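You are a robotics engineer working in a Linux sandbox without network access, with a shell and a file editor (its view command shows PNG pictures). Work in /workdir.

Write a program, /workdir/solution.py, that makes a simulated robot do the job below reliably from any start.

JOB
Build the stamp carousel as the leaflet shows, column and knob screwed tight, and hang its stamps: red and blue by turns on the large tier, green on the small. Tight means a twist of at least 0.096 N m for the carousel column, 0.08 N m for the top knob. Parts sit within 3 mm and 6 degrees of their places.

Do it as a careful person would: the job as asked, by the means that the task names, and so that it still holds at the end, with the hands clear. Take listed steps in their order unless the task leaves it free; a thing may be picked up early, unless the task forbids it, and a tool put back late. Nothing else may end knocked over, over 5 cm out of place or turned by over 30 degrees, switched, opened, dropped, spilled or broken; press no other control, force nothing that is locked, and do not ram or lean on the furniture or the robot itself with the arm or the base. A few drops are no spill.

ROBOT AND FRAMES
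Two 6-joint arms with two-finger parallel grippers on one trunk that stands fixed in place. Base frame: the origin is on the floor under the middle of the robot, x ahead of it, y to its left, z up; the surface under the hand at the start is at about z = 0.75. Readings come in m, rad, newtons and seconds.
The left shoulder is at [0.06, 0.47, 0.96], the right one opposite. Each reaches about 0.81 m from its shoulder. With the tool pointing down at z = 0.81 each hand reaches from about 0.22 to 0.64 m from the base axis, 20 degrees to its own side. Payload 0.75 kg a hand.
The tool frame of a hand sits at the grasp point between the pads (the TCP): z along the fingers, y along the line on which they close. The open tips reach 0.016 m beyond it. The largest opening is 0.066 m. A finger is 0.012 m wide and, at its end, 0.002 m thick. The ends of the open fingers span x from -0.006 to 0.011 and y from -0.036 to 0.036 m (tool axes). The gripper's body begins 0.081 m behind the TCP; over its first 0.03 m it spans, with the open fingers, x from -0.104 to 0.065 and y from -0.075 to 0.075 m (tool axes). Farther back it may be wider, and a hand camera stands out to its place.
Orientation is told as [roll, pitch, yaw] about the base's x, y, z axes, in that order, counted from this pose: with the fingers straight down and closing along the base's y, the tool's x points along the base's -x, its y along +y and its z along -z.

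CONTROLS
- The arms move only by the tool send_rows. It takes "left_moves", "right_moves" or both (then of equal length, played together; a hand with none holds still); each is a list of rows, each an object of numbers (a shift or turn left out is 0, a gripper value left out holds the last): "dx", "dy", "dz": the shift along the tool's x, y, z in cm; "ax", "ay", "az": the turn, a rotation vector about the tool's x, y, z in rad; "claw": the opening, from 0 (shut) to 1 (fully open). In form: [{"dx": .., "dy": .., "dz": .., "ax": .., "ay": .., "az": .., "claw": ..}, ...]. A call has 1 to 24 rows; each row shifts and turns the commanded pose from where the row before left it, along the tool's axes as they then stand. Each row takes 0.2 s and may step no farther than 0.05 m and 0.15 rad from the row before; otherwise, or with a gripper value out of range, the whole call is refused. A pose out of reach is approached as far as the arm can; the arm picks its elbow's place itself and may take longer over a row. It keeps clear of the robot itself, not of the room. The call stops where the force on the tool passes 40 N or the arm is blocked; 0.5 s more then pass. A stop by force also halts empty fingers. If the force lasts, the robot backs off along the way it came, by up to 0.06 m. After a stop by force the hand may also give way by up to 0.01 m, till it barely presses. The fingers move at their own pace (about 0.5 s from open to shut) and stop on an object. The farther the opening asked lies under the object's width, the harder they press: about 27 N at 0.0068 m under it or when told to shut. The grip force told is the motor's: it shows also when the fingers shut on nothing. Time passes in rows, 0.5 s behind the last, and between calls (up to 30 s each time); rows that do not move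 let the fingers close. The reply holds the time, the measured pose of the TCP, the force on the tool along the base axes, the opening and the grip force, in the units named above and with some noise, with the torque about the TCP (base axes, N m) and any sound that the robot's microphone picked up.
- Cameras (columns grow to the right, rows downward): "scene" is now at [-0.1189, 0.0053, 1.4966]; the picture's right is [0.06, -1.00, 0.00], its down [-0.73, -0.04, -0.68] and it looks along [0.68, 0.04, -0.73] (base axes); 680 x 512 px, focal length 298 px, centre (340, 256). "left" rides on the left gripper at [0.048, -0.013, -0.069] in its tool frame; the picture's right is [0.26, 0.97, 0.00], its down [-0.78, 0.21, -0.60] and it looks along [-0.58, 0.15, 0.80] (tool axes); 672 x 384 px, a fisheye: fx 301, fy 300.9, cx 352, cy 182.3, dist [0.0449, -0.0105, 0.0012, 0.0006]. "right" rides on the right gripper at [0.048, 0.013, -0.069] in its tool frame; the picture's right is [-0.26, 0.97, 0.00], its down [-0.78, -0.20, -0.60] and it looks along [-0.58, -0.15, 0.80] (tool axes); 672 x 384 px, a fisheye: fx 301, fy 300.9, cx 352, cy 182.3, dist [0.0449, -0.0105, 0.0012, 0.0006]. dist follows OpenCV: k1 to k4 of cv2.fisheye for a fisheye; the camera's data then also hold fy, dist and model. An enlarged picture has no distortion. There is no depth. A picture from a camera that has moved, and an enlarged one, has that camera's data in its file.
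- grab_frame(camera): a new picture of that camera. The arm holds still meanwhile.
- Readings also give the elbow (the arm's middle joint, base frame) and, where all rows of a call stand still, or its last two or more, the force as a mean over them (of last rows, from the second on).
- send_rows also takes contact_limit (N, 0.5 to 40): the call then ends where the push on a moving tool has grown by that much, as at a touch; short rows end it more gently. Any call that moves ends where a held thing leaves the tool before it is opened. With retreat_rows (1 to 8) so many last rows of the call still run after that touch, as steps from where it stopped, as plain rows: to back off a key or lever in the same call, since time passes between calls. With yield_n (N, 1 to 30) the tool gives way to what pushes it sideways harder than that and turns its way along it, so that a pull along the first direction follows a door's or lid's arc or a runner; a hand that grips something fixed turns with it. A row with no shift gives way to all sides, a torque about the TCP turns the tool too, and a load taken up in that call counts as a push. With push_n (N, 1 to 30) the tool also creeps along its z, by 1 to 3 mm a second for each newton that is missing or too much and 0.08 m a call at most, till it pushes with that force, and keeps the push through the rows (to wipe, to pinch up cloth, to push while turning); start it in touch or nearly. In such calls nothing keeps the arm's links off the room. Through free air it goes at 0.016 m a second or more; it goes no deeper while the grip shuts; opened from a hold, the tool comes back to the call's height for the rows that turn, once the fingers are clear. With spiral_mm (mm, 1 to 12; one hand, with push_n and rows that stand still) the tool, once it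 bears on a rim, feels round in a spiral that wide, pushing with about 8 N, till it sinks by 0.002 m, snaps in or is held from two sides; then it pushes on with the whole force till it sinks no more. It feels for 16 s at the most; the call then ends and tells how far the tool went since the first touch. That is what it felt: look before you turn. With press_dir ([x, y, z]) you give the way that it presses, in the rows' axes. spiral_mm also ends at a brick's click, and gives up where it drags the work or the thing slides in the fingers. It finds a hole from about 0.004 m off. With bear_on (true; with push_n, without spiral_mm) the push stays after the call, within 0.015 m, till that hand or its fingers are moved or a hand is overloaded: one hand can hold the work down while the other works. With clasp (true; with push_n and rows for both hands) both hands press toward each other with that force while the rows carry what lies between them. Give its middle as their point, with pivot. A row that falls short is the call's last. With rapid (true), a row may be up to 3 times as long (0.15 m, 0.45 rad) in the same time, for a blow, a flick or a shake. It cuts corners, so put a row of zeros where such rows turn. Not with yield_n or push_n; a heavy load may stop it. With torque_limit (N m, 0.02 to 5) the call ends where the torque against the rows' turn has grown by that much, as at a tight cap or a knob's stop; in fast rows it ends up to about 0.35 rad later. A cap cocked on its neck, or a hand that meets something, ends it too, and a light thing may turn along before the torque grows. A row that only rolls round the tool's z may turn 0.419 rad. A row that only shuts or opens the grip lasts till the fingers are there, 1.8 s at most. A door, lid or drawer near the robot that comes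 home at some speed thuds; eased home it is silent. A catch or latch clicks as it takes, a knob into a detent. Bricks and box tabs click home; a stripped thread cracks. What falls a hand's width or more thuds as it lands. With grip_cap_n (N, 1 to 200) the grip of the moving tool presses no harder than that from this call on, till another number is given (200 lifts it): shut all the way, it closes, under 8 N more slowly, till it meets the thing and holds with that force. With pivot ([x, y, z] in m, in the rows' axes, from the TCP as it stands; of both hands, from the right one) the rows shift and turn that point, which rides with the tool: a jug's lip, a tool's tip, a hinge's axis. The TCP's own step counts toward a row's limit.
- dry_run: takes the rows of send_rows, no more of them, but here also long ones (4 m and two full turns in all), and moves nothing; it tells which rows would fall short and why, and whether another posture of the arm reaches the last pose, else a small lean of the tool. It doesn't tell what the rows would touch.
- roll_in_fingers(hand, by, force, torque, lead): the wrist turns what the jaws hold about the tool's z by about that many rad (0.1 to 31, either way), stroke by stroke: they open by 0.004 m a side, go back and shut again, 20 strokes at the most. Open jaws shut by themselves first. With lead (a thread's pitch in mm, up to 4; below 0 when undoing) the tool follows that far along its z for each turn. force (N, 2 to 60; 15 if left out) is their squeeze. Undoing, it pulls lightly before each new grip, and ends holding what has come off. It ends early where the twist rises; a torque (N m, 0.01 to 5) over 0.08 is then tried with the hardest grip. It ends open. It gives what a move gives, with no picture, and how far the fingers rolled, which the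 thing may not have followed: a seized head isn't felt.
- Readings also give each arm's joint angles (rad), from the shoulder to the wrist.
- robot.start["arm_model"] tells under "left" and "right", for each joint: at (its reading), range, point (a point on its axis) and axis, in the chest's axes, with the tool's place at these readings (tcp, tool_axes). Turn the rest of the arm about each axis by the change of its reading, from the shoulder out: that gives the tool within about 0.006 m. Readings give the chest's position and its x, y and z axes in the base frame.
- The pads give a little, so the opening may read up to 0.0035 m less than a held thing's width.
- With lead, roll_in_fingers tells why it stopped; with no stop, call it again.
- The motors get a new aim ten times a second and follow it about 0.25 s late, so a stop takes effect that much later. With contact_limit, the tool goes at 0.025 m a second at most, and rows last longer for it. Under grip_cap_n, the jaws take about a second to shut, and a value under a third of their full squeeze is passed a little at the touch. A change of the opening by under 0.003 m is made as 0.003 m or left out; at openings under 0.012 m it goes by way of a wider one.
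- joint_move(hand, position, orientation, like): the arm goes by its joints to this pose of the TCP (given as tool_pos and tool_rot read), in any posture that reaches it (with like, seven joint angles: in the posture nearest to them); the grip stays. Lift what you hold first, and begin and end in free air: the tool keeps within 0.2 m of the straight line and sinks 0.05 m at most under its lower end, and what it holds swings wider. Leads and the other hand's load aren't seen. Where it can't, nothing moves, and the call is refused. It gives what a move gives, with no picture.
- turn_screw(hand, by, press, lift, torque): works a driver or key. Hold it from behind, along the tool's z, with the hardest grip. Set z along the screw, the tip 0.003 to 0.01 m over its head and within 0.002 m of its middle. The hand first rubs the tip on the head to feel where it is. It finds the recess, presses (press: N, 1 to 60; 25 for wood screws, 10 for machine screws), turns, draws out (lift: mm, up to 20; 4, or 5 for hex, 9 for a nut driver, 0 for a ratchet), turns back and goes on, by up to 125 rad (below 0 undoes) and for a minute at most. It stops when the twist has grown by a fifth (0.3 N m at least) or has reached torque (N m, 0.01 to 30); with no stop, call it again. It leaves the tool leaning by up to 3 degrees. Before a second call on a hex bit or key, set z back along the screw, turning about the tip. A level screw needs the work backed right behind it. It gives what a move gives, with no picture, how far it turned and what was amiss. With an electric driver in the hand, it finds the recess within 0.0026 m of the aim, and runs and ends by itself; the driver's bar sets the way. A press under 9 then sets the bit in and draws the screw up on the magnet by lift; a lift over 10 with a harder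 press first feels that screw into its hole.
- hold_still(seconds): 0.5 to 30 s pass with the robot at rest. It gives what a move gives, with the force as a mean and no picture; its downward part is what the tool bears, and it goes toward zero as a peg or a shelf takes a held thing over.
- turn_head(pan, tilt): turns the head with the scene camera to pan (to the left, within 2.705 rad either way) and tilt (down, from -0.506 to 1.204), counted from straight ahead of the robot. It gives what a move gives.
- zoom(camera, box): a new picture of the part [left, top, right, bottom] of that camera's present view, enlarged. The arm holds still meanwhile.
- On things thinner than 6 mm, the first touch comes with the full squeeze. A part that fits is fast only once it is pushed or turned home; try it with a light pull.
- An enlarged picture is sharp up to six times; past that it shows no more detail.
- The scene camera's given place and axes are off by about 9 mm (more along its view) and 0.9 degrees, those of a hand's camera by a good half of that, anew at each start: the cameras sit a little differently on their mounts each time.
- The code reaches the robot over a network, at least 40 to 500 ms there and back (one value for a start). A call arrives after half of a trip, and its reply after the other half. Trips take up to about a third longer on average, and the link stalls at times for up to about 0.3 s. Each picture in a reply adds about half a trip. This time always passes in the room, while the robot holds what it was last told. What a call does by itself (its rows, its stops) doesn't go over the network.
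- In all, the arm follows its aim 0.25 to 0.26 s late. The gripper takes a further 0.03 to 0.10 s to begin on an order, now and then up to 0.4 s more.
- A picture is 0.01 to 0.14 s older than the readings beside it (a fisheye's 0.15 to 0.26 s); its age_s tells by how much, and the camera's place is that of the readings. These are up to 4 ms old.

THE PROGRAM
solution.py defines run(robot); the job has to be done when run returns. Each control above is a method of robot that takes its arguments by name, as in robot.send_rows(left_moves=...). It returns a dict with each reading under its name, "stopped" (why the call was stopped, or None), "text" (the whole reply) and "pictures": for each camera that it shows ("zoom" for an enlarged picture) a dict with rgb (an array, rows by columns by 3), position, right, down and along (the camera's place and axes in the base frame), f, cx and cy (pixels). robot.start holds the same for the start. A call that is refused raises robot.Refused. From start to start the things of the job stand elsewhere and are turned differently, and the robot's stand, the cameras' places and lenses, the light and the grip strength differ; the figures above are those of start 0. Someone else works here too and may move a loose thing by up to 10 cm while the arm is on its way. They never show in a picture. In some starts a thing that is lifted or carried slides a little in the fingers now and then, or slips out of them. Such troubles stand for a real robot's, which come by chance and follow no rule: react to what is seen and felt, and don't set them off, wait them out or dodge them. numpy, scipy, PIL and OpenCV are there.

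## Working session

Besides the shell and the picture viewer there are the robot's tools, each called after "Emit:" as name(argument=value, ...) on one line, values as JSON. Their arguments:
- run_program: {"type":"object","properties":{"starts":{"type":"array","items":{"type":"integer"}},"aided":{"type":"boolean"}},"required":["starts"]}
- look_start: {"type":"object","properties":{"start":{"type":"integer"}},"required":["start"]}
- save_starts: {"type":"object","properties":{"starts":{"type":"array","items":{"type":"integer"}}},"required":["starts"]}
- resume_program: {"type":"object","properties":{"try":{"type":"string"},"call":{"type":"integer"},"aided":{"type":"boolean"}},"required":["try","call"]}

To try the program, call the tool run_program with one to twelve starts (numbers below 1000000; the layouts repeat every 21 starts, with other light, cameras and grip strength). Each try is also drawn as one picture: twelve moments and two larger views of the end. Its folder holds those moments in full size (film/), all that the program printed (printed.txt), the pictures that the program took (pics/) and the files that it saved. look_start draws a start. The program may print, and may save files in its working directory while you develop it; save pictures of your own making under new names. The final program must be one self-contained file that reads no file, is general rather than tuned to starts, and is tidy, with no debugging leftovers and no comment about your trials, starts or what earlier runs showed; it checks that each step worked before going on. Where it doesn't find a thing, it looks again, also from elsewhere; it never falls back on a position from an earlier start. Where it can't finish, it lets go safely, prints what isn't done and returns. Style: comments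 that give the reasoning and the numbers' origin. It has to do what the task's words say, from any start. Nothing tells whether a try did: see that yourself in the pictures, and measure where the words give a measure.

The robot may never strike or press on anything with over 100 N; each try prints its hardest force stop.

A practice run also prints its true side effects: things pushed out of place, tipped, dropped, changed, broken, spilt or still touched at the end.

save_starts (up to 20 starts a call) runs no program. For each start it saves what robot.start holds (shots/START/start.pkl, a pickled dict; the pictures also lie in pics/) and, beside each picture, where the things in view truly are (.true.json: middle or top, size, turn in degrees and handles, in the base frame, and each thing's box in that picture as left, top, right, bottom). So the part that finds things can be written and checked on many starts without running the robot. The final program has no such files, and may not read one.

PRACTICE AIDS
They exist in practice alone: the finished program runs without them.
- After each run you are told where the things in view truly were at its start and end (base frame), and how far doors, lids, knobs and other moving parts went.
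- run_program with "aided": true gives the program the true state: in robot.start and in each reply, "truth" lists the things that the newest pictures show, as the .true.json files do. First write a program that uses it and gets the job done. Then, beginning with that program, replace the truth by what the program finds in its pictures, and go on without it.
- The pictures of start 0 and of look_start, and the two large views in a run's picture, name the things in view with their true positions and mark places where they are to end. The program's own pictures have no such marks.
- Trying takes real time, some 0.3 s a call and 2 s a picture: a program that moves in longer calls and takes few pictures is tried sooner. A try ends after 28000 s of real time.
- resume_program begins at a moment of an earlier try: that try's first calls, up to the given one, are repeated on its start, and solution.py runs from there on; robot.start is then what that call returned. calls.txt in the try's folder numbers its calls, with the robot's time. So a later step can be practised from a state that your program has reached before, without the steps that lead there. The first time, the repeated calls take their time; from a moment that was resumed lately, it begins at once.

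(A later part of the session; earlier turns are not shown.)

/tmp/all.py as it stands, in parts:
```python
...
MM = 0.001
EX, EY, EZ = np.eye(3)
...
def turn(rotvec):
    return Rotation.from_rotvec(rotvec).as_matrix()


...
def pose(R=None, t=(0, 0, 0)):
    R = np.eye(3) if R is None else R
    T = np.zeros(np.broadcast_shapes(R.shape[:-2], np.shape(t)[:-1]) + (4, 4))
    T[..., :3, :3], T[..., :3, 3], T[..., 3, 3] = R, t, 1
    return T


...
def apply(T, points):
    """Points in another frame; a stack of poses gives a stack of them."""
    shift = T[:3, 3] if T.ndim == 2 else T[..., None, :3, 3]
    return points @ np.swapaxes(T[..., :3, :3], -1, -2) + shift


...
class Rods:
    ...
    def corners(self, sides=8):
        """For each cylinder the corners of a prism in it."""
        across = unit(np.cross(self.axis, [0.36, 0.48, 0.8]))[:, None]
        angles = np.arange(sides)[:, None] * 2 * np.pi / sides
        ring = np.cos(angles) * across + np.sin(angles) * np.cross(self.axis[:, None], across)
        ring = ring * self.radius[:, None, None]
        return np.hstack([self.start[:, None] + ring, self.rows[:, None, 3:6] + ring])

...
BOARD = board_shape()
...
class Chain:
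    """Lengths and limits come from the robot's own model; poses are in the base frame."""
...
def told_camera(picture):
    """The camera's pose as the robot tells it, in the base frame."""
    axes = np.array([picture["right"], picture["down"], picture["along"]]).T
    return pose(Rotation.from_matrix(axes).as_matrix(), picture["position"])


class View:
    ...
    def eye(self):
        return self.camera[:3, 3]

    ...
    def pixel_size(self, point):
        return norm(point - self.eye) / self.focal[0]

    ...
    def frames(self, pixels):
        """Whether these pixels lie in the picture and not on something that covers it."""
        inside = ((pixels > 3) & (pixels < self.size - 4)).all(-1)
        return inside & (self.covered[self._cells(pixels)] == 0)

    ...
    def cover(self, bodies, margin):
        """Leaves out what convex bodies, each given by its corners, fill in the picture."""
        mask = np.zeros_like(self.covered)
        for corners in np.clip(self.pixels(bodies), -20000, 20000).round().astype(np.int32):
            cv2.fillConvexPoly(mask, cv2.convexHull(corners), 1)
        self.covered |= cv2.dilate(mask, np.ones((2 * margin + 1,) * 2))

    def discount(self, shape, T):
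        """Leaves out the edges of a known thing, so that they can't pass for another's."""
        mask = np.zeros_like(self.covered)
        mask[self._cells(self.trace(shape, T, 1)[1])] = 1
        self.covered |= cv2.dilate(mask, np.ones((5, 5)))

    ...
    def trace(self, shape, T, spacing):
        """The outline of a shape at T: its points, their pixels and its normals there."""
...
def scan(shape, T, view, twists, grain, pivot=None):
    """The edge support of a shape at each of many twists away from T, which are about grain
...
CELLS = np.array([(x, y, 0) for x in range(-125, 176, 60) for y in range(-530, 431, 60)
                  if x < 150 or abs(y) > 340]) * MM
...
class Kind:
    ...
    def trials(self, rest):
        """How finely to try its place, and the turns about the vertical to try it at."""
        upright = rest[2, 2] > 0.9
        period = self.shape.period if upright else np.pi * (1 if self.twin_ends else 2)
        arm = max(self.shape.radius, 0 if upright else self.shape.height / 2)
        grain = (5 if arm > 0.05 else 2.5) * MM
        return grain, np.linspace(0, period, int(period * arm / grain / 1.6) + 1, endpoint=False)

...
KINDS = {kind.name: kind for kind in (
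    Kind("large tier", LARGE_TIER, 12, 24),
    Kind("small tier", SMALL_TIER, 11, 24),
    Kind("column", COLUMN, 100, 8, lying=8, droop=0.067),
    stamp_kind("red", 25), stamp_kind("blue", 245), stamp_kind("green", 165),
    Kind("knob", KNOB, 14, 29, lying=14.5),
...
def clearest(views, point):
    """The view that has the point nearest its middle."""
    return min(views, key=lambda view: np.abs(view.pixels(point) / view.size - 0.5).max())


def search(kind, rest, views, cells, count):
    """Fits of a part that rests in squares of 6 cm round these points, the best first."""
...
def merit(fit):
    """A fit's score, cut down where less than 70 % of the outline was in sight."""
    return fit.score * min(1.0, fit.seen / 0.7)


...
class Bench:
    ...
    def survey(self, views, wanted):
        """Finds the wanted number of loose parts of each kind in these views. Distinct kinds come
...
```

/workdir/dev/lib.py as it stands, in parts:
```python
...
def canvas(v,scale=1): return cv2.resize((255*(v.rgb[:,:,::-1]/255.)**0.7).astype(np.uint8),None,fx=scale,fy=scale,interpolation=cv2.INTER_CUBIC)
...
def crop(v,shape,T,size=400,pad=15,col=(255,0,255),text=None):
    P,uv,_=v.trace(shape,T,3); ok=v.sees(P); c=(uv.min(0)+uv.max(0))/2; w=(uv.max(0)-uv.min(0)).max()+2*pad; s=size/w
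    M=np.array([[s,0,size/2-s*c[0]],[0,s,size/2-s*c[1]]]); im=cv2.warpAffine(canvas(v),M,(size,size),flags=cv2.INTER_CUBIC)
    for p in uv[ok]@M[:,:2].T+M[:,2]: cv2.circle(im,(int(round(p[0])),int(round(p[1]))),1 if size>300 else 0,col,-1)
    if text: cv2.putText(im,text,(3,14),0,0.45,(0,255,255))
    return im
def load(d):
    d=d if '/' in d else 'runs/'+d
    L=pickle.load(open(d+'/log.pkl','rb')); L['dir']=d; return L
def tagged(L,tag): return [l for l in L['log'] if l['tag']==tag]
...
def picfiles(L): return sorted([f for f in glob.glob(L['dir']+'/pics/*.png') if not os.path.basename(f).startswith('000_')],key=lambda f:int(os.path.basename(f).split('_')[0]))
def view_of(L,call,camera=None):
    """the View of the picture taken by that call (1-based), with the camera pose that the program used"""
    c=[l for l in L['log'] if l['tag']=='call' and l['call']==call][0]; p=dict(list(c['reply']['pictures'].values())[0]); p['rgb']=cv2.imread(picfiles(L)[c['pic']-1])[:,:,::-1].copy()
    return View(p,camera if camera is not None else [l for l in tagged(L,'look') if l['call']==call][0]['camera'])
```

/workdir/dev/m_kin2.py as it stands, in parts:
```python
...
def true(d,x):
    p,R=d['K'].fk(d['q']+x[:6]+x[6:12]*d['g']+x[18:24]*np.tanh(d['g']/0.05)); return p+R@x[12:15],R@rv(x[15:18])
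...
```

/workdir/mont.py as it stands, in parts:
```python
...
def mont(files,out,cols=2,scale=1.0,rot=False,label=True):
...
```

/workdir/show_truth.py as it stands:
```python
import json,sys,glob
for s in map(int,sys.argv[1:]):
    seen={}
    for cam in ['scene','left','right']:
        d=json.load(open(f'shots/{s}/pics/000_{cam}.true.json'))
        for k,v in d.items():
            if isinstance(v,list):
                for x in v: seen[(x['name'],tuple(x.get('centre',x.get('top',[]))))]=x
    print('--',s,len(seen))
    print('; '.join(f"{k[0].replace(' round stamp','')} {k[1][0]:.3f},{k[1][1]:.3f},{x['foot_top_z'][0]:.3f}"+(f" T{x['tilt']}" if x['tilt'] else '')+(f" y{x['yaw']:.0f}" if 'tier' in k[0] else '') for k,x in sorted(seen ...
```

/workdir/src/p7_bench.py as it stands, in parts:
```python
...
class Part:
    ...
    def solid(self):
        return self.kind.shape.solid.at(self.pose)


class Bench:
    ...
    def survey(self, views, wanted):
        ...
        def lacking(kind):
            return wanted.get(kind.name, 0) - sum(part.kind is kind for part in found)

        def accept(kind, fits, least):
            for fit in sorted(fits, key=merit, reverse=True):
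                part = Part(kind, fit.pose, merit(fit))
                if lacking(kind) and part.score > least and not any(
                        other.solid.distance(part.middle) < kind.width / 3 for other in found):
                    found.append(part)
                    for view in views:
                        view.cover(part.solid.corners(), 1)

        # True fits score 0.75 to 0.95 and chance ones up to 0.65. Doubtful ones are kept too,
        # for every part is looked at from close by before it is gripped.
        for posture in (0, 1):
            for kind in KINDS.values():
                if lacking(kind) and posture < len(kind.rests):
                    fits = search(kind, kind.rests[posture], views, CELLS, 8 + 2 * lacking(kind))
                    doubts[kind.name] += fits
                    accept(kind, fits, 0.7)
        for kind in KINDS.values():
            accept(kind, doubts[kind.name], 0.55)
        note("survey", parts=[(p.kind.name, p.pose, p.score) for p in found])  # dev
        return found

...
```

View /workdir/start0/pics/000_scene.png

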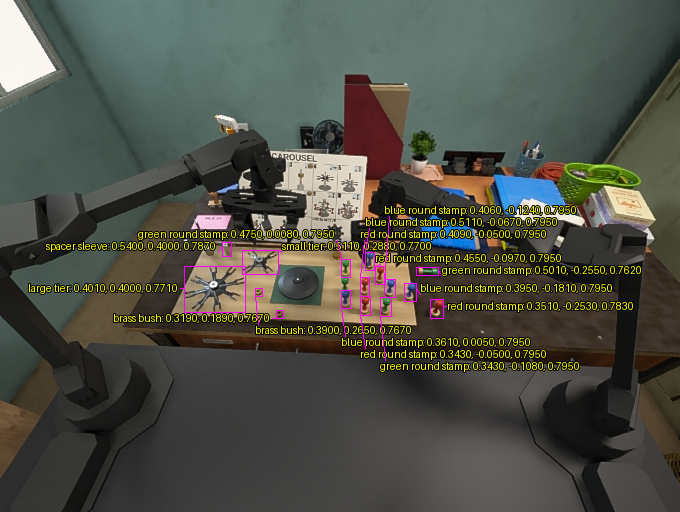

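```bash
cd /workdir; ls runs/009_start2 runs/009_start2/pics | head -60; cat mont.py; cat > /tmp/a.py <<'E'
exec(open('/workdir/dev/lib.py').read())
L=load('009_start2'); f=picfiles(L)
mont([cv2.imread(x) for x in f[1:4]]+[cv2.imread(f[0])],'/tmp/a.png',2,1)
for n,T,s in tagged(L,'survey')[0]['parts']: print(n,(T[:3,3]*1000).round(),round(s,2),round(T[2,2],2))
print(tagged(L,'board')[0]['base'][:3,3])
print(L['start'].keys()); print(L['start']['text'][:1500] if 'text' in L['start'] else '')
c=[l for l in tagged(L,'call') if l['name']=='send_rows'][-1]; print(c['reply'])
E
python3 /tmp/a.py
```

```text
runs/009_start2:
calls.txt
film
film.png
log.pkl
pics
printed.txt
solution.py

runs/009_start2/pics:
000_left.json
000_left.png
000_right.json
000_right.png
000_scene.json
000_scene.png
004_scene.json
004_scene.png
005_zoom.json
005_zoom.png
006_zoom.json
006_zoom.png
007_zoom.json
007_zoom.png
010_left.json
010_left.png
013_left.json
013_left.png
015_left.json
015_left.png
018_left.json
018_left.png
021_left.json
021_left.png
023_left.json
023_left.png
026_left.json
026_left.png
028_left.json
028_left.png
031_left.json
031_left.png
036_right.json
036_right.png
039_right.json
039_right.png
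041_right.json
041_right.png
044_right.json
044_right.png
046_right.json
046_right.png
049_right.json
049_right.png
052_right.json
052_right.png
054_right.json
054_right.png
057_right.json
057_right.png
import sys,cv2,numpy as np
def mont(files,out,cols=2,scale=1.0,rot=False,label=True):
    ims=[cv2.imread(f) if isinstance(f,str) else f for f in files]
    if rot: ims=[i[::-1,::-1].copy() for i in ims]
    if scale!=1: ims=[cv2.resize(i,None,fx=scale,fy=scale,interpolation=cv2.INTER_AREA if scale<1 else cv2.INTER_CUBIC) for i in ims]
    h=max(i.shape[0] for i in ims); w=max(i.shape[1] for i in ims)
    rows=(len(ims)+cols-1)//cols
    M=np.zeros((rows*h,cols*w,3),np.uint8)
    for k,i in enumerate(ims):
        i=i.copy()
        if label and isinstance(files[k],str): cv2.putText(i,files[k].split('/')[-1][:-4],(3,14),0,0.45,(0,255,255),1)
        M[k//cols*h:k//cols*h+i.shape[0],k%cols*w:k%cols*w+i.shape[1]]=i
    cv2.imwrite(out,M)
if __name__=='__main__':
    import argparse
    a=argparse.ArgumentParser(); a.add_argument('out'); a.add_argument('f',nargs='+'); a.add_argument('-c',type=int,default=2); a.add_argument('-s',type=float,default=1); a.add_argument('-r',action='store_true')
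    a=a.parse_args(); mont(a.f,a.out,a.c,a.s,a.r)
large tier [-29. 250.   0.] 0.89 1.0
small tier [ 81. 138.   0.] 0.9 1.0
column [113. 315.   0.] 0.73 1.0
red stamp [  73. -268.    0.] 0.91 1.0
red stamp [ -82. -207.    0.] 0.9 1.0
red stamp [-108. -302.    0.] 0.9 1.0
red stamp [ -21. -200.    0.] 0.87 1.0
blue stamp [   2. -285.    0.] 0.91 1.0
blue stamp [-110. -156.    0.] 0.91 1.0
blue stamp [  13. -367.  -12.] 0.89 1.0
blue stamp [  45. -200.    0.] 0.87 1.0
green stamp [-119. -258.    0.] 0.91 1.0
green stamp [ -29. -157.    0.] 0.9 1.0
green stamp [  87. -325.    0.] 0.88 1.0
green stamp [  81. -152.    0.] 0.87 1.0
knob [126. -19.   0.] 0.93 1.0
bush [-40. 115.   0.] 0.94 1.0
sleeve [108. 389. -12.] 0.89 1.0
bush [148. 421. -12.] 0.59 1.0
[-0.41 -0.21 -0.77]
dict_keys(['stopped', 'text', 't', 'left_tool_pos', 'left_tool_rot', 'left_force', 'left_ft_torque', 'left_finger_gap', 'left_grip_force', 'left_joint angles', 'left_elbow', 'right_tool_pos', 'right_tool_rot', 'right_force', 'right_ft_torque', 'right_finger_gap', 'right_grip_force', 'right_joint angles', 'right_elbow', 'chest position', 'chest axes', 'head pan, tilt', 'pictures', 'arm_model'])
t: 0.0
left_tool_pos: [0.3591, 0.3239, 0.9992]
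left_tool_rot: [0.007, 0.01, -0.002]
left_force: [0.3, 1.4, -0.2]
left_ft_torque: [0.01, 0.02, 0.03]
left_finger_gap: 0.0661
left_grip_force: 0.0
left_joint angles: [0.456, -0.056, 0.0, 1.843, -0.002, 1.368, 0.452]
left_elbow: [0.098, 0.4511, 1.263]
right_tool_pos: [0.2857, -0.0403, 1.0554]
right_tool_rot: [-0.016, 0.009, 0.004]
right_force: [-0.8, 0.1, -0.3]
right_ft_torque: [0.03, -0.01, -0.01]
right_finger_gap: 0.0661
right_grip_force: 0.1
right_joint angles: [1.087, 0.496, 0.0, 0.876, 0.002, 1.789, 1.082]
right_elbow: [0.1511, -0.2969, 1.1958]
chest position: [0.0002, 0.0001, 0.9602]
chest axes: [[1.0, 0.0, 0.0], [0.0, 1.0, 0.0], [0.0, 0.0, 1.0]]
head pan, tilt: [0.234, 0.918]
{'stopped': None, 'text': "t: 231.7\nleft_tool_pos: [0.4806, 0.3742, 0.8744]\nleft_tool_rot: [-0.04, -0.228, -0.696]\nleft_force: [-0.2, 0.2, -0.5]\nleft_ft_torque: [-0.04, 0.05, -0.01]\nleft_finger_gap: 0.0661\nleft_grip_force: 0.1\nleft_joint angles: [0.154, 0.29, 0.0, 1.85, 0.204, 0.838, -0.67]\nleft_elbow: [0.2008, 0.4479, 1.2301]\nright_tool_pos: [0.2388, -0.6454, 1.0786]\nright_tool_rot: [0.028, -0.023, -0.489]\nright_force: [-0.7, 0.3, 0.0]\nright_ft_torque: [-0.02, 0.0, 0.04]\nright_finger_gap: 0.0661\nright_grip_force: 0.1\nright_joint angles: [-0.803, -0.365, 0.0, 1.88, 0.033, 1.614, -0.312]\nright_elbow: [0.024, -0.4329, 1.261]\nleft joints allow a turn about the tool's z of: [2.269, -3.665]\nchest position: [0.0002, 0.0001, 0.9602]\nchest axes: [[1.0, 0.0, 0.0], [0.0, 1.0, 0.0], [0.0, 0.0, 1.0]]\nhead pan, tilt: [0.234, 0.918]", 't': 231.7, 'left_tool_pos': [0.4806, 0.3742, 0.8744], 'left_tool_rot': [-0.04, -0.228, -0.696], 'left_force': [-0.2, 0.2, -0.5], 'left_ft_torque': [-0.04, 0.05, -0.01], 'left_finger_gap': 0.0661, 'left_grip_force': 0.1, 'left_joint angles': [0.154, 0.29, 0.0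, 1.85, 0.204, 0.838, -0.67], 'left_elbow': [0.2008, 0.4479, 1.2301], 'right_tool_pos': [0.2388, -0.6454, 1.0786], 'right_tool_rot': [0.028, -0.023, -0.489], 'right_force': [-0.7, 0.3, 0.0], 'right_ft_torque': [-0.02, 0.0, 0.04], 'right_finger_gap': 0.0661, 'right_grip_force': 0.1, 'right_joint angles': [-0.803, -0.365, 0.0, 1.88, 0.033, 1.614, -0.312], 'right_elbow': [0.024, -0.4329, 1.261], "left joints allow a turn about the tool's z of": [2.269, -3.665], 'chest position': [0.0002, 0.0001, 0.9602], 'chest axes': [[1.0, 0.0, 0.0], [0.0, 1.0, 0.0], [0.0, 0.0, 1.0]], 'head pan, tilt': [0.234, 0.918], 'pictures': {}}
```

View /tmp/a.png

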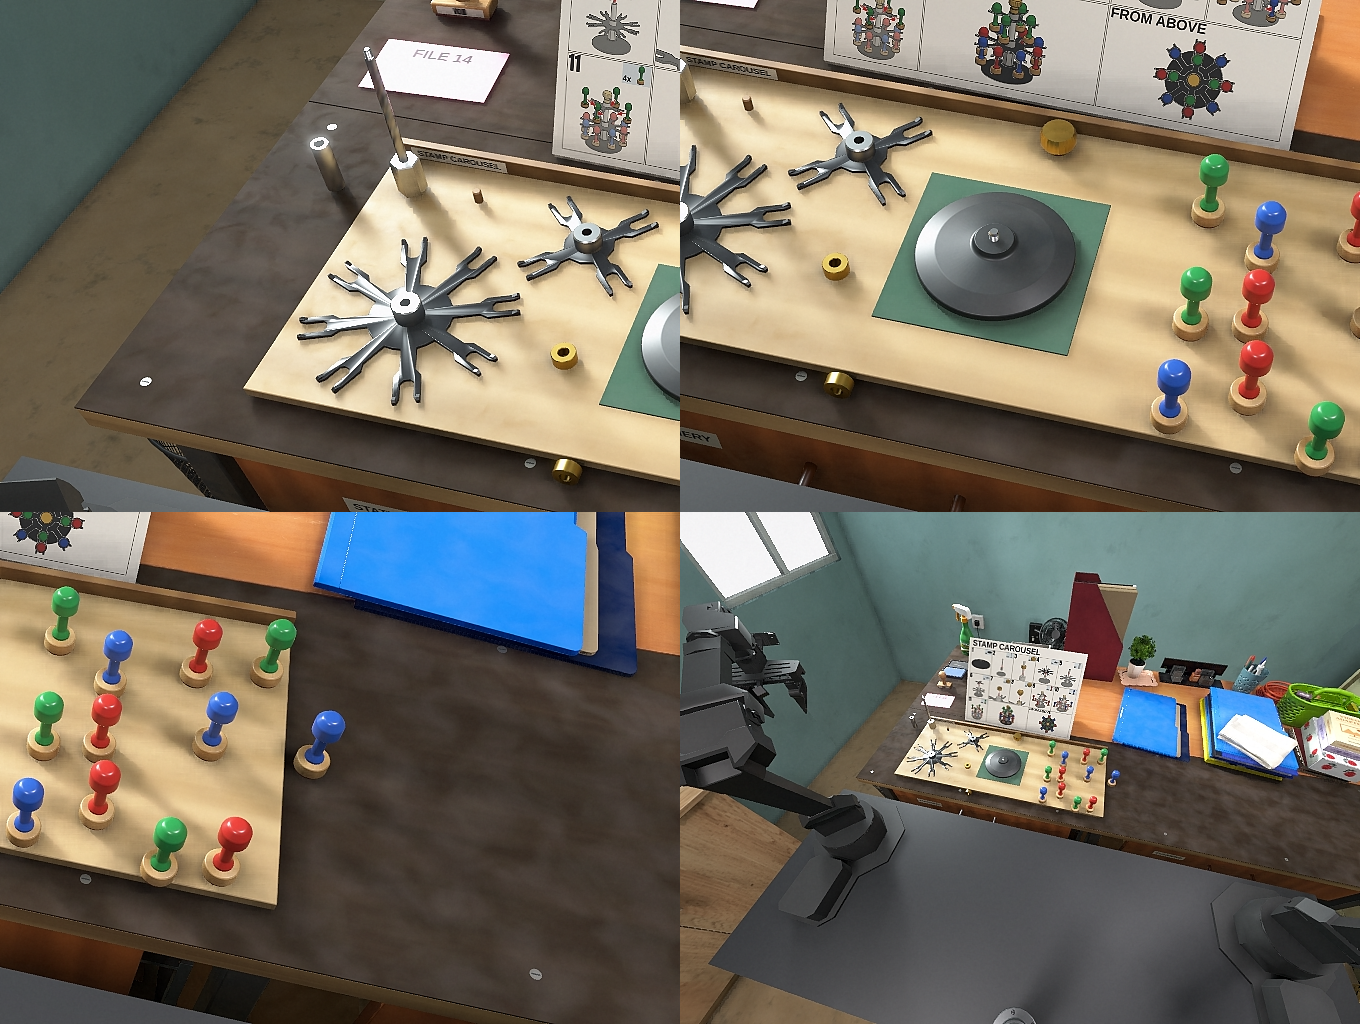

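```bash
cd /workdir; cat dev/fake.py | head -40; python3 show_truth.py 2 16 3 | tr ';' '\n' | grep -E 'T[0-9]|--'; cat > /tmp/a.py <<'E'
exec(open('/workdir/dev/lib.py').read())
L=load('009_start2'); f=picfiles(L)
a=cv2.imread(f[2])[345:425,120:200]; b=cv2.imread(f[1])[250:370,340:470]
ims=[cv2.resize(x,(400,400),interpolation=cv2.INTER_CUBIC) for x in (a,b)]
mont(ims,'/tmp/a.png',2,1)
d=json.load(open('shots/2/pics/000_scene.true.json'))
for k,v in d.items():
    if isinstance(v,list):
        for x in v:
            if 'bush' in x['name']: print(x)
s=L['start']; c=Chain(s['arm_model']['left'],np.array(s['chest position'])); print(c.lengths*1000,c.limits)
E
python3 /tmp/a.py; ls runs/004_start0/pics | grep png | tr '\n' ' '
```

```text
"""kinematic stand-in robot for smoke tests: pictures are taken from saved runs"""
-- 2 16
 brass bush 0.294,0.278,0.746 T90
-- 16 16
 brass bush 0.243,0.101,0.746 T90
-- 3 16
 spacer sleeve 0.494,0.524,0.747 T90
{'name': 'brass bush', 'centre': [0.294, 0.278, 0.759], 'size': [0.02, 0.02, 0.01], 'yaw': 92.0, 'tilt': 90, 'foot_top_z': [0.746, 0.772], 'box': [285, 278, 292, 283]}
{'name': 'brass bush', 'centre': [0.39, 0.315, 0.767], 'size': [0.02, 0.02, 0.01], 'yaw': -90.0, 'tilt': 0, 'foot_top_z': [0.762, 0.772], 'box': [285, 251, 291, 257]}
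[305.87 300.   199.82] [[-3.05 -1.62 -0.16 -3.05 -1.83 -3.06]
 [ 3.05  1.42  2.91  3.05  2.2   3.05]]
000_left.png 000_right.png 000_scene.png 093_zoom.png 094_zoom.png 095_zoom.png 096_zoom.png 097_zoom.png 098_zoom.png 099_zoom.png 103_left.png 104_zoom.png 105_zoom.png 110_left.png 111_zoom.png 112_zoom.png 114_left.png 115_zoom.png 116_zoom.png 117_zoom.png 121_right.png 122_zoom.png 123_zoom.png 124_zoom.png 127_zoom.png 128_zoom.png 129_left.png 131_zoom.png 132_left.png 
```

View /tmp/a.png

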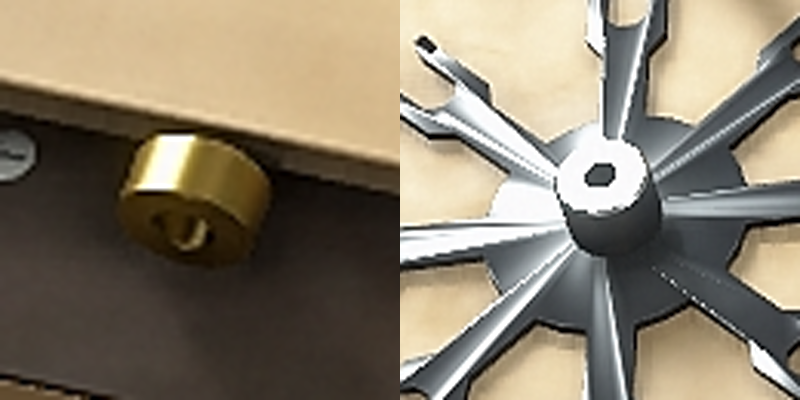

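```bash
cd /workdir; cat > /tmp/a.py <<'E'
exec(open('/workdir/dev/lib.py').read())
L=load('009_start2'); looks=[l for l in tagged(L,'look')][:4]
B=tagged(L,'board')[0]['base']
v=view_of(L,looks[2]['call']); c=[l for l in L['log'] if l['tag']=='call' and l['call']==looks[2]['call']][0]; v.camera=B@told_camera(list(c['reply']['pictures'].values())[0])
k=KINDS['bush']; ims=[]
for disc in (0,1):
    if disc: v.discount(BOARD,np.eye(4))
    fits=search(k,k.rests[1],[v],np.array([[-.125,.07,0],[-.125,.13,0]]),8)
    for f in fits[:4]:
        print(disc,round(f.score,2),round(f.seen,2),apply(f.pose,k.middle)*1000,f.pose[:3,2]); ims.append(crop(v,k.shape,f.pose,300,text=f'{f.score:.2f}'))
mont(ims,'/tmp/a.png',4)
print(k.trials(k.rests[1]))
E
python3 /tmp/a.py
```

```text
0 0.89 1.0 [-136.52   78.41   -2.  ] [1.   0.04 0.  ]
0 0.51 1.0 [-133.82   99.51   -2.  ] [1.   0.06 0.  ]
0 0.48 1.0 [-133.96   91.5    -2.  ] [0.36 0.93 0.  ]
0 0.35 1.0 [-136.17  116.84   -2.  ] [ 1. -0.  0.]
1 0.88 0.95 [-136.47   78.4    -2.  ] [1.   0.04 0.  ]
1 0.42 0.89 [-137.14   95.37   -2.  ] [-0.44  0.9   0.  ]
1 0.4 0.88 [-129.94   88.57   -2.  ] [0.36 0.93 0.  ]
1 0.39 0.9 [-130.63  109.63   -2.  ] [0.93 0.37 0.  ]
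(0.0025, array([0.  , 0.39, 0.79, 1.18, 1.57, 1.96, 2.36, 2.75]))
```

View /tmp/a.png

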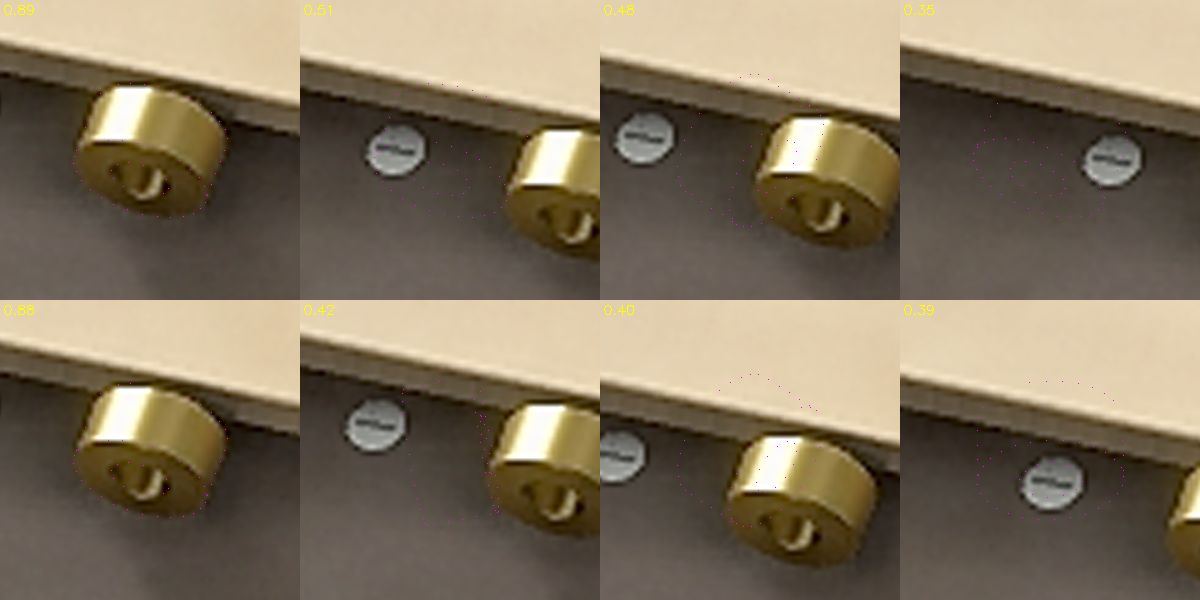

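```bash
cd /workdir; cat > /tmp/a.py <<'E'
exec(open('/workdir/dev/lib.py').read())
L=load('009_start2'); looks=[l for l in tagged(L,'look')][:4]
B=tagged(L,'board')[0]['base']
vs=[]
for l in looks[1:]:
    v=view_of(L,l['call']); c=[x for x in L['log'] if x['tag']=='call' and x['call']==l['call']][0]; v.camera=B@told_camera(list(c['reply']['pictures'].values())[0]); vs.append(v)
class R: start=pickle.load(open('shots/2/start.pkl','rb'))
b=Bench(R); b.base=B
_s=search
def search(kind,rest,views,cells,count):
    t=time.time(); f=_s(kind,rest,views,cells,count)
    if kind.name=='bush':
        for x in f: print(kind.name,round(merit(x),2),apply(x.pose,kind.middle)*1000)
    print(kind.name,time.time()-t)
    return f
ALL={'large tier':1,'small tier':1,'column':1,'red stamp':4,'blue stamp':4,'green stamp':4,'knob':1,'bush':2,'sleeve':1}
b.survey(vs,ALL)
ims=[]
for v in vs:
    im=canvas(v); im[v.covered>0]//=2; ims.append(im)
mont(ims,'/tmp/a.png',3,0.7)
E
python3 /tmp/a.py
```

```text
large tier 4.288699150085449
small tier 3.230578899383545
column 3.8213024139404297
red stamp 0.22646498680114746
blue stamp 0.22995400428771973
green stamp 0.25831151008605957
knob 0.41291236877441406
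bush 0.94 [-39.73 115.35   5.  ]
bush 0.59 [147.69 421.34  -7.  ]
bush 0.54 [-132.31   80.39   -7.  ]
bush 0.52 [ 95.26 296.59   5.  ]
bush 0.5 [-49.95 106.22   5.  ]
bush 0.38 [-70.78 313.26   5.  ]
bush 0.37 [118.5  -28.95   5.  ]
bush 0.29 [-12.35 171.16   5.  ]
bush 0.27 [ -38.43 -168.21    5.  ]
bush 0.26 [-102.68  280.38    5.  ]
bush 0.25 [  0.25 175.79   5.  ]
bush 0.19 [ 42.08 175.85   5.  ]
bush 0.3316960334777832
sleeve 0.44902586936950684
bush 0.5 [ 86.79 366.92  -2.  ]
bush 0.5 [ 67.98 111.82  10.  ]
bush 0.48 [ -82.1  -160.73   10.  ]
bush 0.45 [ 72.96 357.92  -2.  ]
bush 0.23 [ 137.81 -342.31   -2.  ]
bush 0.03 [124.58  -8.19  10.  ]
bush 0.0 [  50.02 -387.44   -2.  ]
bush 0.0 [107.5 395.   -2. ]
bush 0.0 [ 127.5 -157.5   10. ]
bush 0.0 [107.5 322.5  10. ]
bush 2.170869827270508
```

View /tmp/a.png

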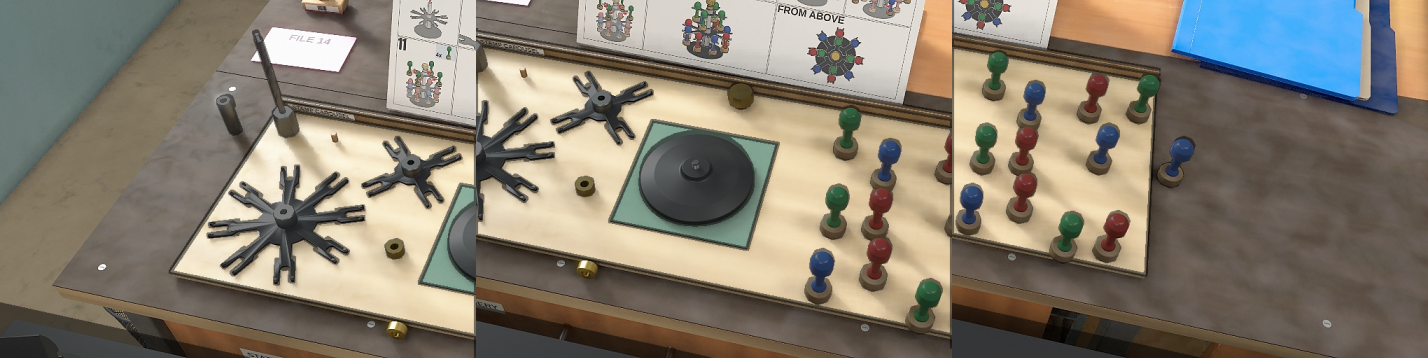

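```bash
cd /workdir; cat >> /tmp/a.py <<'E'
k=KINDS['bush']
_p=peaks
def peaks(scores,places,apart,count):
    r=_p(scores,places,apart,count)
    if count>5: print([(round(float(scores[i]),2),(places[i]*1000).round().tolist()) for i in r])
    return r
_s(k,k.rests[1],vs,CELLS,16)
_s(k,k.rests[1],vs,np.array([[-.125,.07,0]]),6)
E
python3 /tmp/a.py | tail -2
```

```text
[(0.83, [108.0, 395.0, -2.0]), (0.79, [75.0, 358.0, -2.0]), (0.78, [85.0, 368.0, -2.0]), (0.77, [128.0, -158.0, 10.0]), (0.73, [50.0, -388.0, -2.0]), (0.71, [68.0, 113.0, 10.0]), (0.68, [108.0, 322.0, 10.0]), (0.67, [138.0, -345.0, -2.0]), (0.66, [-82.0, -162.0, 10.0]), (0.66, [125.0, -8.0, 10.0]), (0.66, [112.0, -265.0, 10.0]), (0.65, [-80.0, -318.0, 10.0]), (0.65, [-95.0, -255.0, 10.0]), (0.65, [8.0, -375.0, -2.0]), (0.64, [-50.0, -200.0, 10.0]), (0.62, [15.0, -70.0, 10.0])]
[(0.6, [-138.0, 78.0, -2.0]), (0.47, [-130.0, 90.0, -2.0]), (0.46, [-138.0, 95.0, -2.0]), (0.41, [-155.0, 68.0, -2.0])]
```

```bash
cd /workdir; cat >> /tmp/a.py <<'E'
ims=[]
for p in [(108.0, 395.0, -12),(75,358,-12),(128,-158,0),(-138,78,-12)]:
    p=np.array(p)*MM; v=clearest(vs,p); best=[]
    for a in k.trials(k.rests[1])[1]:
        T=pose(turn(a*EZ),p)@k.rests[1]; P,uv,n=v.trace(k.shape,T,6)
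        best.append((round(float(scan(k.shape,T,v,np.zeros((1,6)),0.0025)[0]),2),len(P),int(v.frames(uv).sum()),round(a,2)))
    print(p,max(best),v.pixel_size(p))
E
python3 /tmp/a.py | tail -4
```

```text
[ 0.11  0.4  -0.01] (0.43, 27, 7, np.float64(2.36)) 0.0009779170894798537
[ 0.07  0.36 -0.01] (0.78, 29, 25, np.float64(2.36)) 0.0009460319653766414
[ 0.13 -0.16  0.  ] (0.77, 30, 17, np.float64(1.57)) 0.0008295960817746432
[-0.14  0.08 -0.01] (0.58, 33, 33, np.float64(0.0)) 0.0007380402910333809
```

```bash
cd /workdir; python3 - <<'E'
import re
def sub(f,a,b,n=1):
    s=open(f).read(); assert s.count(a)>=1,(f,a); open(f,'w').write(s.replace(a,b))
sub('src/p7_bench.py','view.cover(part.solid.corners(), 1)','view.cover(part.solid.corners(12), 2)')
sub('src/p7_bench.py','CELLS, 8 + 2 * lacking(kind))','CELLS, 40)')
E
cat dev/t_survey.py; time python3 dev/t_survey.py 2 16 3 7 12 14 0 9 2>&1 | tail -40
```

```text
exec(open('/workdir/dev/lib.py').read())
B=pickle.load(open('/tmp/boards.pkl','rb'))
PLAT=np.array([[(x,y,.833) for x in(0.05,.18) for y in(-.6,.6)]])
TN={'brass bush':'bush','spacer sleeve':'sleeve'}
def views(n):
    L=load_run(f'runs/005_start{n}'); V=[View(p,told_camera(p)) for p in L['pics'][1:]]
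    for v in V: v.cover(PLAT+[.016,0,0],1)
    f=align(BOARD,pose(t=B[n][:3,3]),V,spread(np.eye(3)*.015,np.eye(3)*.03),.015); T=inv(f.pose)
    for v in V: v.camera=T@v.camera; v.covered[:]=0; v.cover(apply(T,PLAT),1); v.cover(BASE.solid.corners(24),1); v.discount(BOARD,np.eye(4))
    tr={}
    for p in L['pics']:
        for t in p['truth']: tr[tuple(t['centre'])]=t
    lt=[t for t in tr.values() if t['name']=='large tier'][0]; O=np.array([lt['centre'][0]+.029,lt['centre'][1]-.25,.762])
    return V,[(TN.get(t['name'],t['name'].replace(' round','')),np.array(t['centre'])-O,t['tilt']) for t in tr.values()]+[('column',np.array([.1135,.3143,.075]),0),('knob',np.array([.112,-.112,.011]),0)],f
if __name__=='__main__':
  for n in map(int,sys.argv[1:]):
    V,tr,f=views(n); print('==',n,round(f.score,2),np.degrees(rotvec(f.pose[:3,:3])))
    for name,k in KINDS.items():
        t=time.time(); mine=[x for x in tr if x[0]==name]; out=[]
        for rest in k.rests[:1+any(x[2]>45 for x in mine)]:
            F=search(k,rest,V,CELLS,10 if 'stamp' in name or 'tier' in name else 20); false=[]
            for f in F:
                c=apply(f.pose,k.middle); d=min(norm(c-x[1]) if (x[2]>45)==(rest[2,2]<.5) else 9 for x in mine)
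                if d<.006: out.append(f'{merit(f):.2f}({d*1e3:.1f})'); 
                else: false.append(f'{merit(f):.2f}@{c[0]*1e3:.0f},{c[1]*1e3:.0f}')
                if d<.006 or merit(f)>.8:
                    for v in V: v.cover(k.shape.solid.at(f.pose).corners(),1)
            out.append('| F '+' '.join(false[:2]))
        v=clearest(V,mine[0][1]); col=v.colour(mine[0][1]+EZ*(k.grip-k.middle[2]))
        if 'stamp' not in name and 'tier' not in name or n==12: print(f'{name:12s}{len(mine)} {time.time()-t:4.1f}s',*out,f' hue {np.degrees(bearing(col)):.0f} {norm(col):.2f}' if k.hue else '')
== 16 0.94 [ 0.78  0.3  -0.13]
column      1  3.8s 0.59(0.6) | F 0.58@143,-201 0.52@104,308 
knob        1  0.5s | F 0.89@107,-100 0.44@95,-101 
bush        2  2.4s 0.93(0.4) | F 0.56@198,-494 0.49@-132,-51 0.77(1.1) | F 0.68@150,422 0.51@1,-62 
sleeve      1  0.5s 0.84(0.5) | F 0.62@129,400 0.54@151,418 
== 3 0.93 [-0.32  0.41 -0.46]
column      1  4.0s 0.69(3.4) | F 0.56@120,320 0.48@85,294 
knob        1  0.5s | F 0.87@119,-116 0.40@-118,27 
bush        2  0.4s 0.96(0.3) 0.95(0.4) | F 0.49@114,-102 0.47@-50,106 
sleeve      1  7.1s | F 0.41@145,199 0.38@63,269 0.78(1.8) | F 0.50@199,-380 0.49@119,221 
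== 7 0.94 [ 0.48 -0.42 -0.3 ]
column      1  4.0s 0.51(1.2) | F 0.49@146,-133 0.46@131,16 
knob        1  0.5s | F 0.90@107,-100 0.46@123,9 
bush        2  0.4s 0.93(0.2) 0.88(0.3) | F 0.55@198,-495 0.51@204,-479 
sleeve      1  0.5s 0.78(0.4) | F 0.51@109,347 0.43@190,-552 
== 12 0.93 [-0.48 -0.64 -0.08]
large tier  1  4.1s 0.90(0.6) | F 0.40@-30,260 0.38@-20,254 
small tier  1  3.2s 0.89(0.6) | F 0.33@194,-480 0.31@147,100 
column      1  3.6s 0.47(0.9) | F 0.53@146,-103 0.48@129,-103 
red stamp   4  0.2s 0.91(0.3) 0.91(0.3) 0.81(0.5) 0.81(0.3) | F 0.47@-99,-346 0.41@-34,-200  hue 31 0.93
blue stamp  4  2.0s 0.91(0.3) 0.90(0.4) 0.88(0.3) | F 0.41@196,-385 0.39@195,-499 0.74(0.8) | F 0.46@15,-407 0.46@190,-553  hue -116 0.64
green stamp 3  0.2s 0.89(0.4) 0.89(0.3) 0.88(0.4) | F 0.93@-44,-131 0.47@-37,-132  hue 167 0.62
knob        1  0.5s 0.40(6.0) | F 0.90@120,-108 0.34@-49,109 
bush        2  0.4s 0.96(0.5) 0.88(0.5) | F 0.46@-50,107 0.41@-71,313 
sleeve      1  0.5s | F 0.43@188,-552 0.36@200,-498 
== 14 0.93 [0.08 0.14 0.14]
column      1  4.0s | F 0.51@-32,-256 0.42@-99,-200 
knob        1  0.5s | F 0.91@107,-100 0.48@-51,109 
bush        2  0.4s 0.96(0.4) 0.91(0.6) | F 0.51@104,-88 0.51@199,-541 
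sleeve      1  0.5s | F 0.45@205,-501 0.43@200,-369 
== 0 0.94 [ 0.49 -0.34  0.85]
column      1  3.7s 0.61(3.5) | F 0.45@124,322 0.42@139,-181 
knob        1  0.5s 0.87(0.2) | F 0.40@-120,35 0.36@69,-428 
bush        2  0.4s 0.95(0.4) 0.92(0.3) | F 0.56@139,247 0.53@205,-412 
sleeve      1  0.4s 0.85(0.5) | F 0.36@105,229 0.36@178,-362 
== 9 0.93 [ 0.09  0.24 -0.32]
column      1  3.9s 0.76(0.8) | F 0.46@138,328 0.44@162,341 
knob        1  0.4s | F 0.90@132,-54 0.48@118,-54 
bush        2  0.4s 0.92(0.2) 0.85(0.5) | F 0.53@140,302 0.48@205,-412 
sleeve      1  0.5s 0.82(0.2) | F 0.52@162,394 0.43@133,376 
real	2m4.898s
user	2m4.375s
sys	0m0.141s
```

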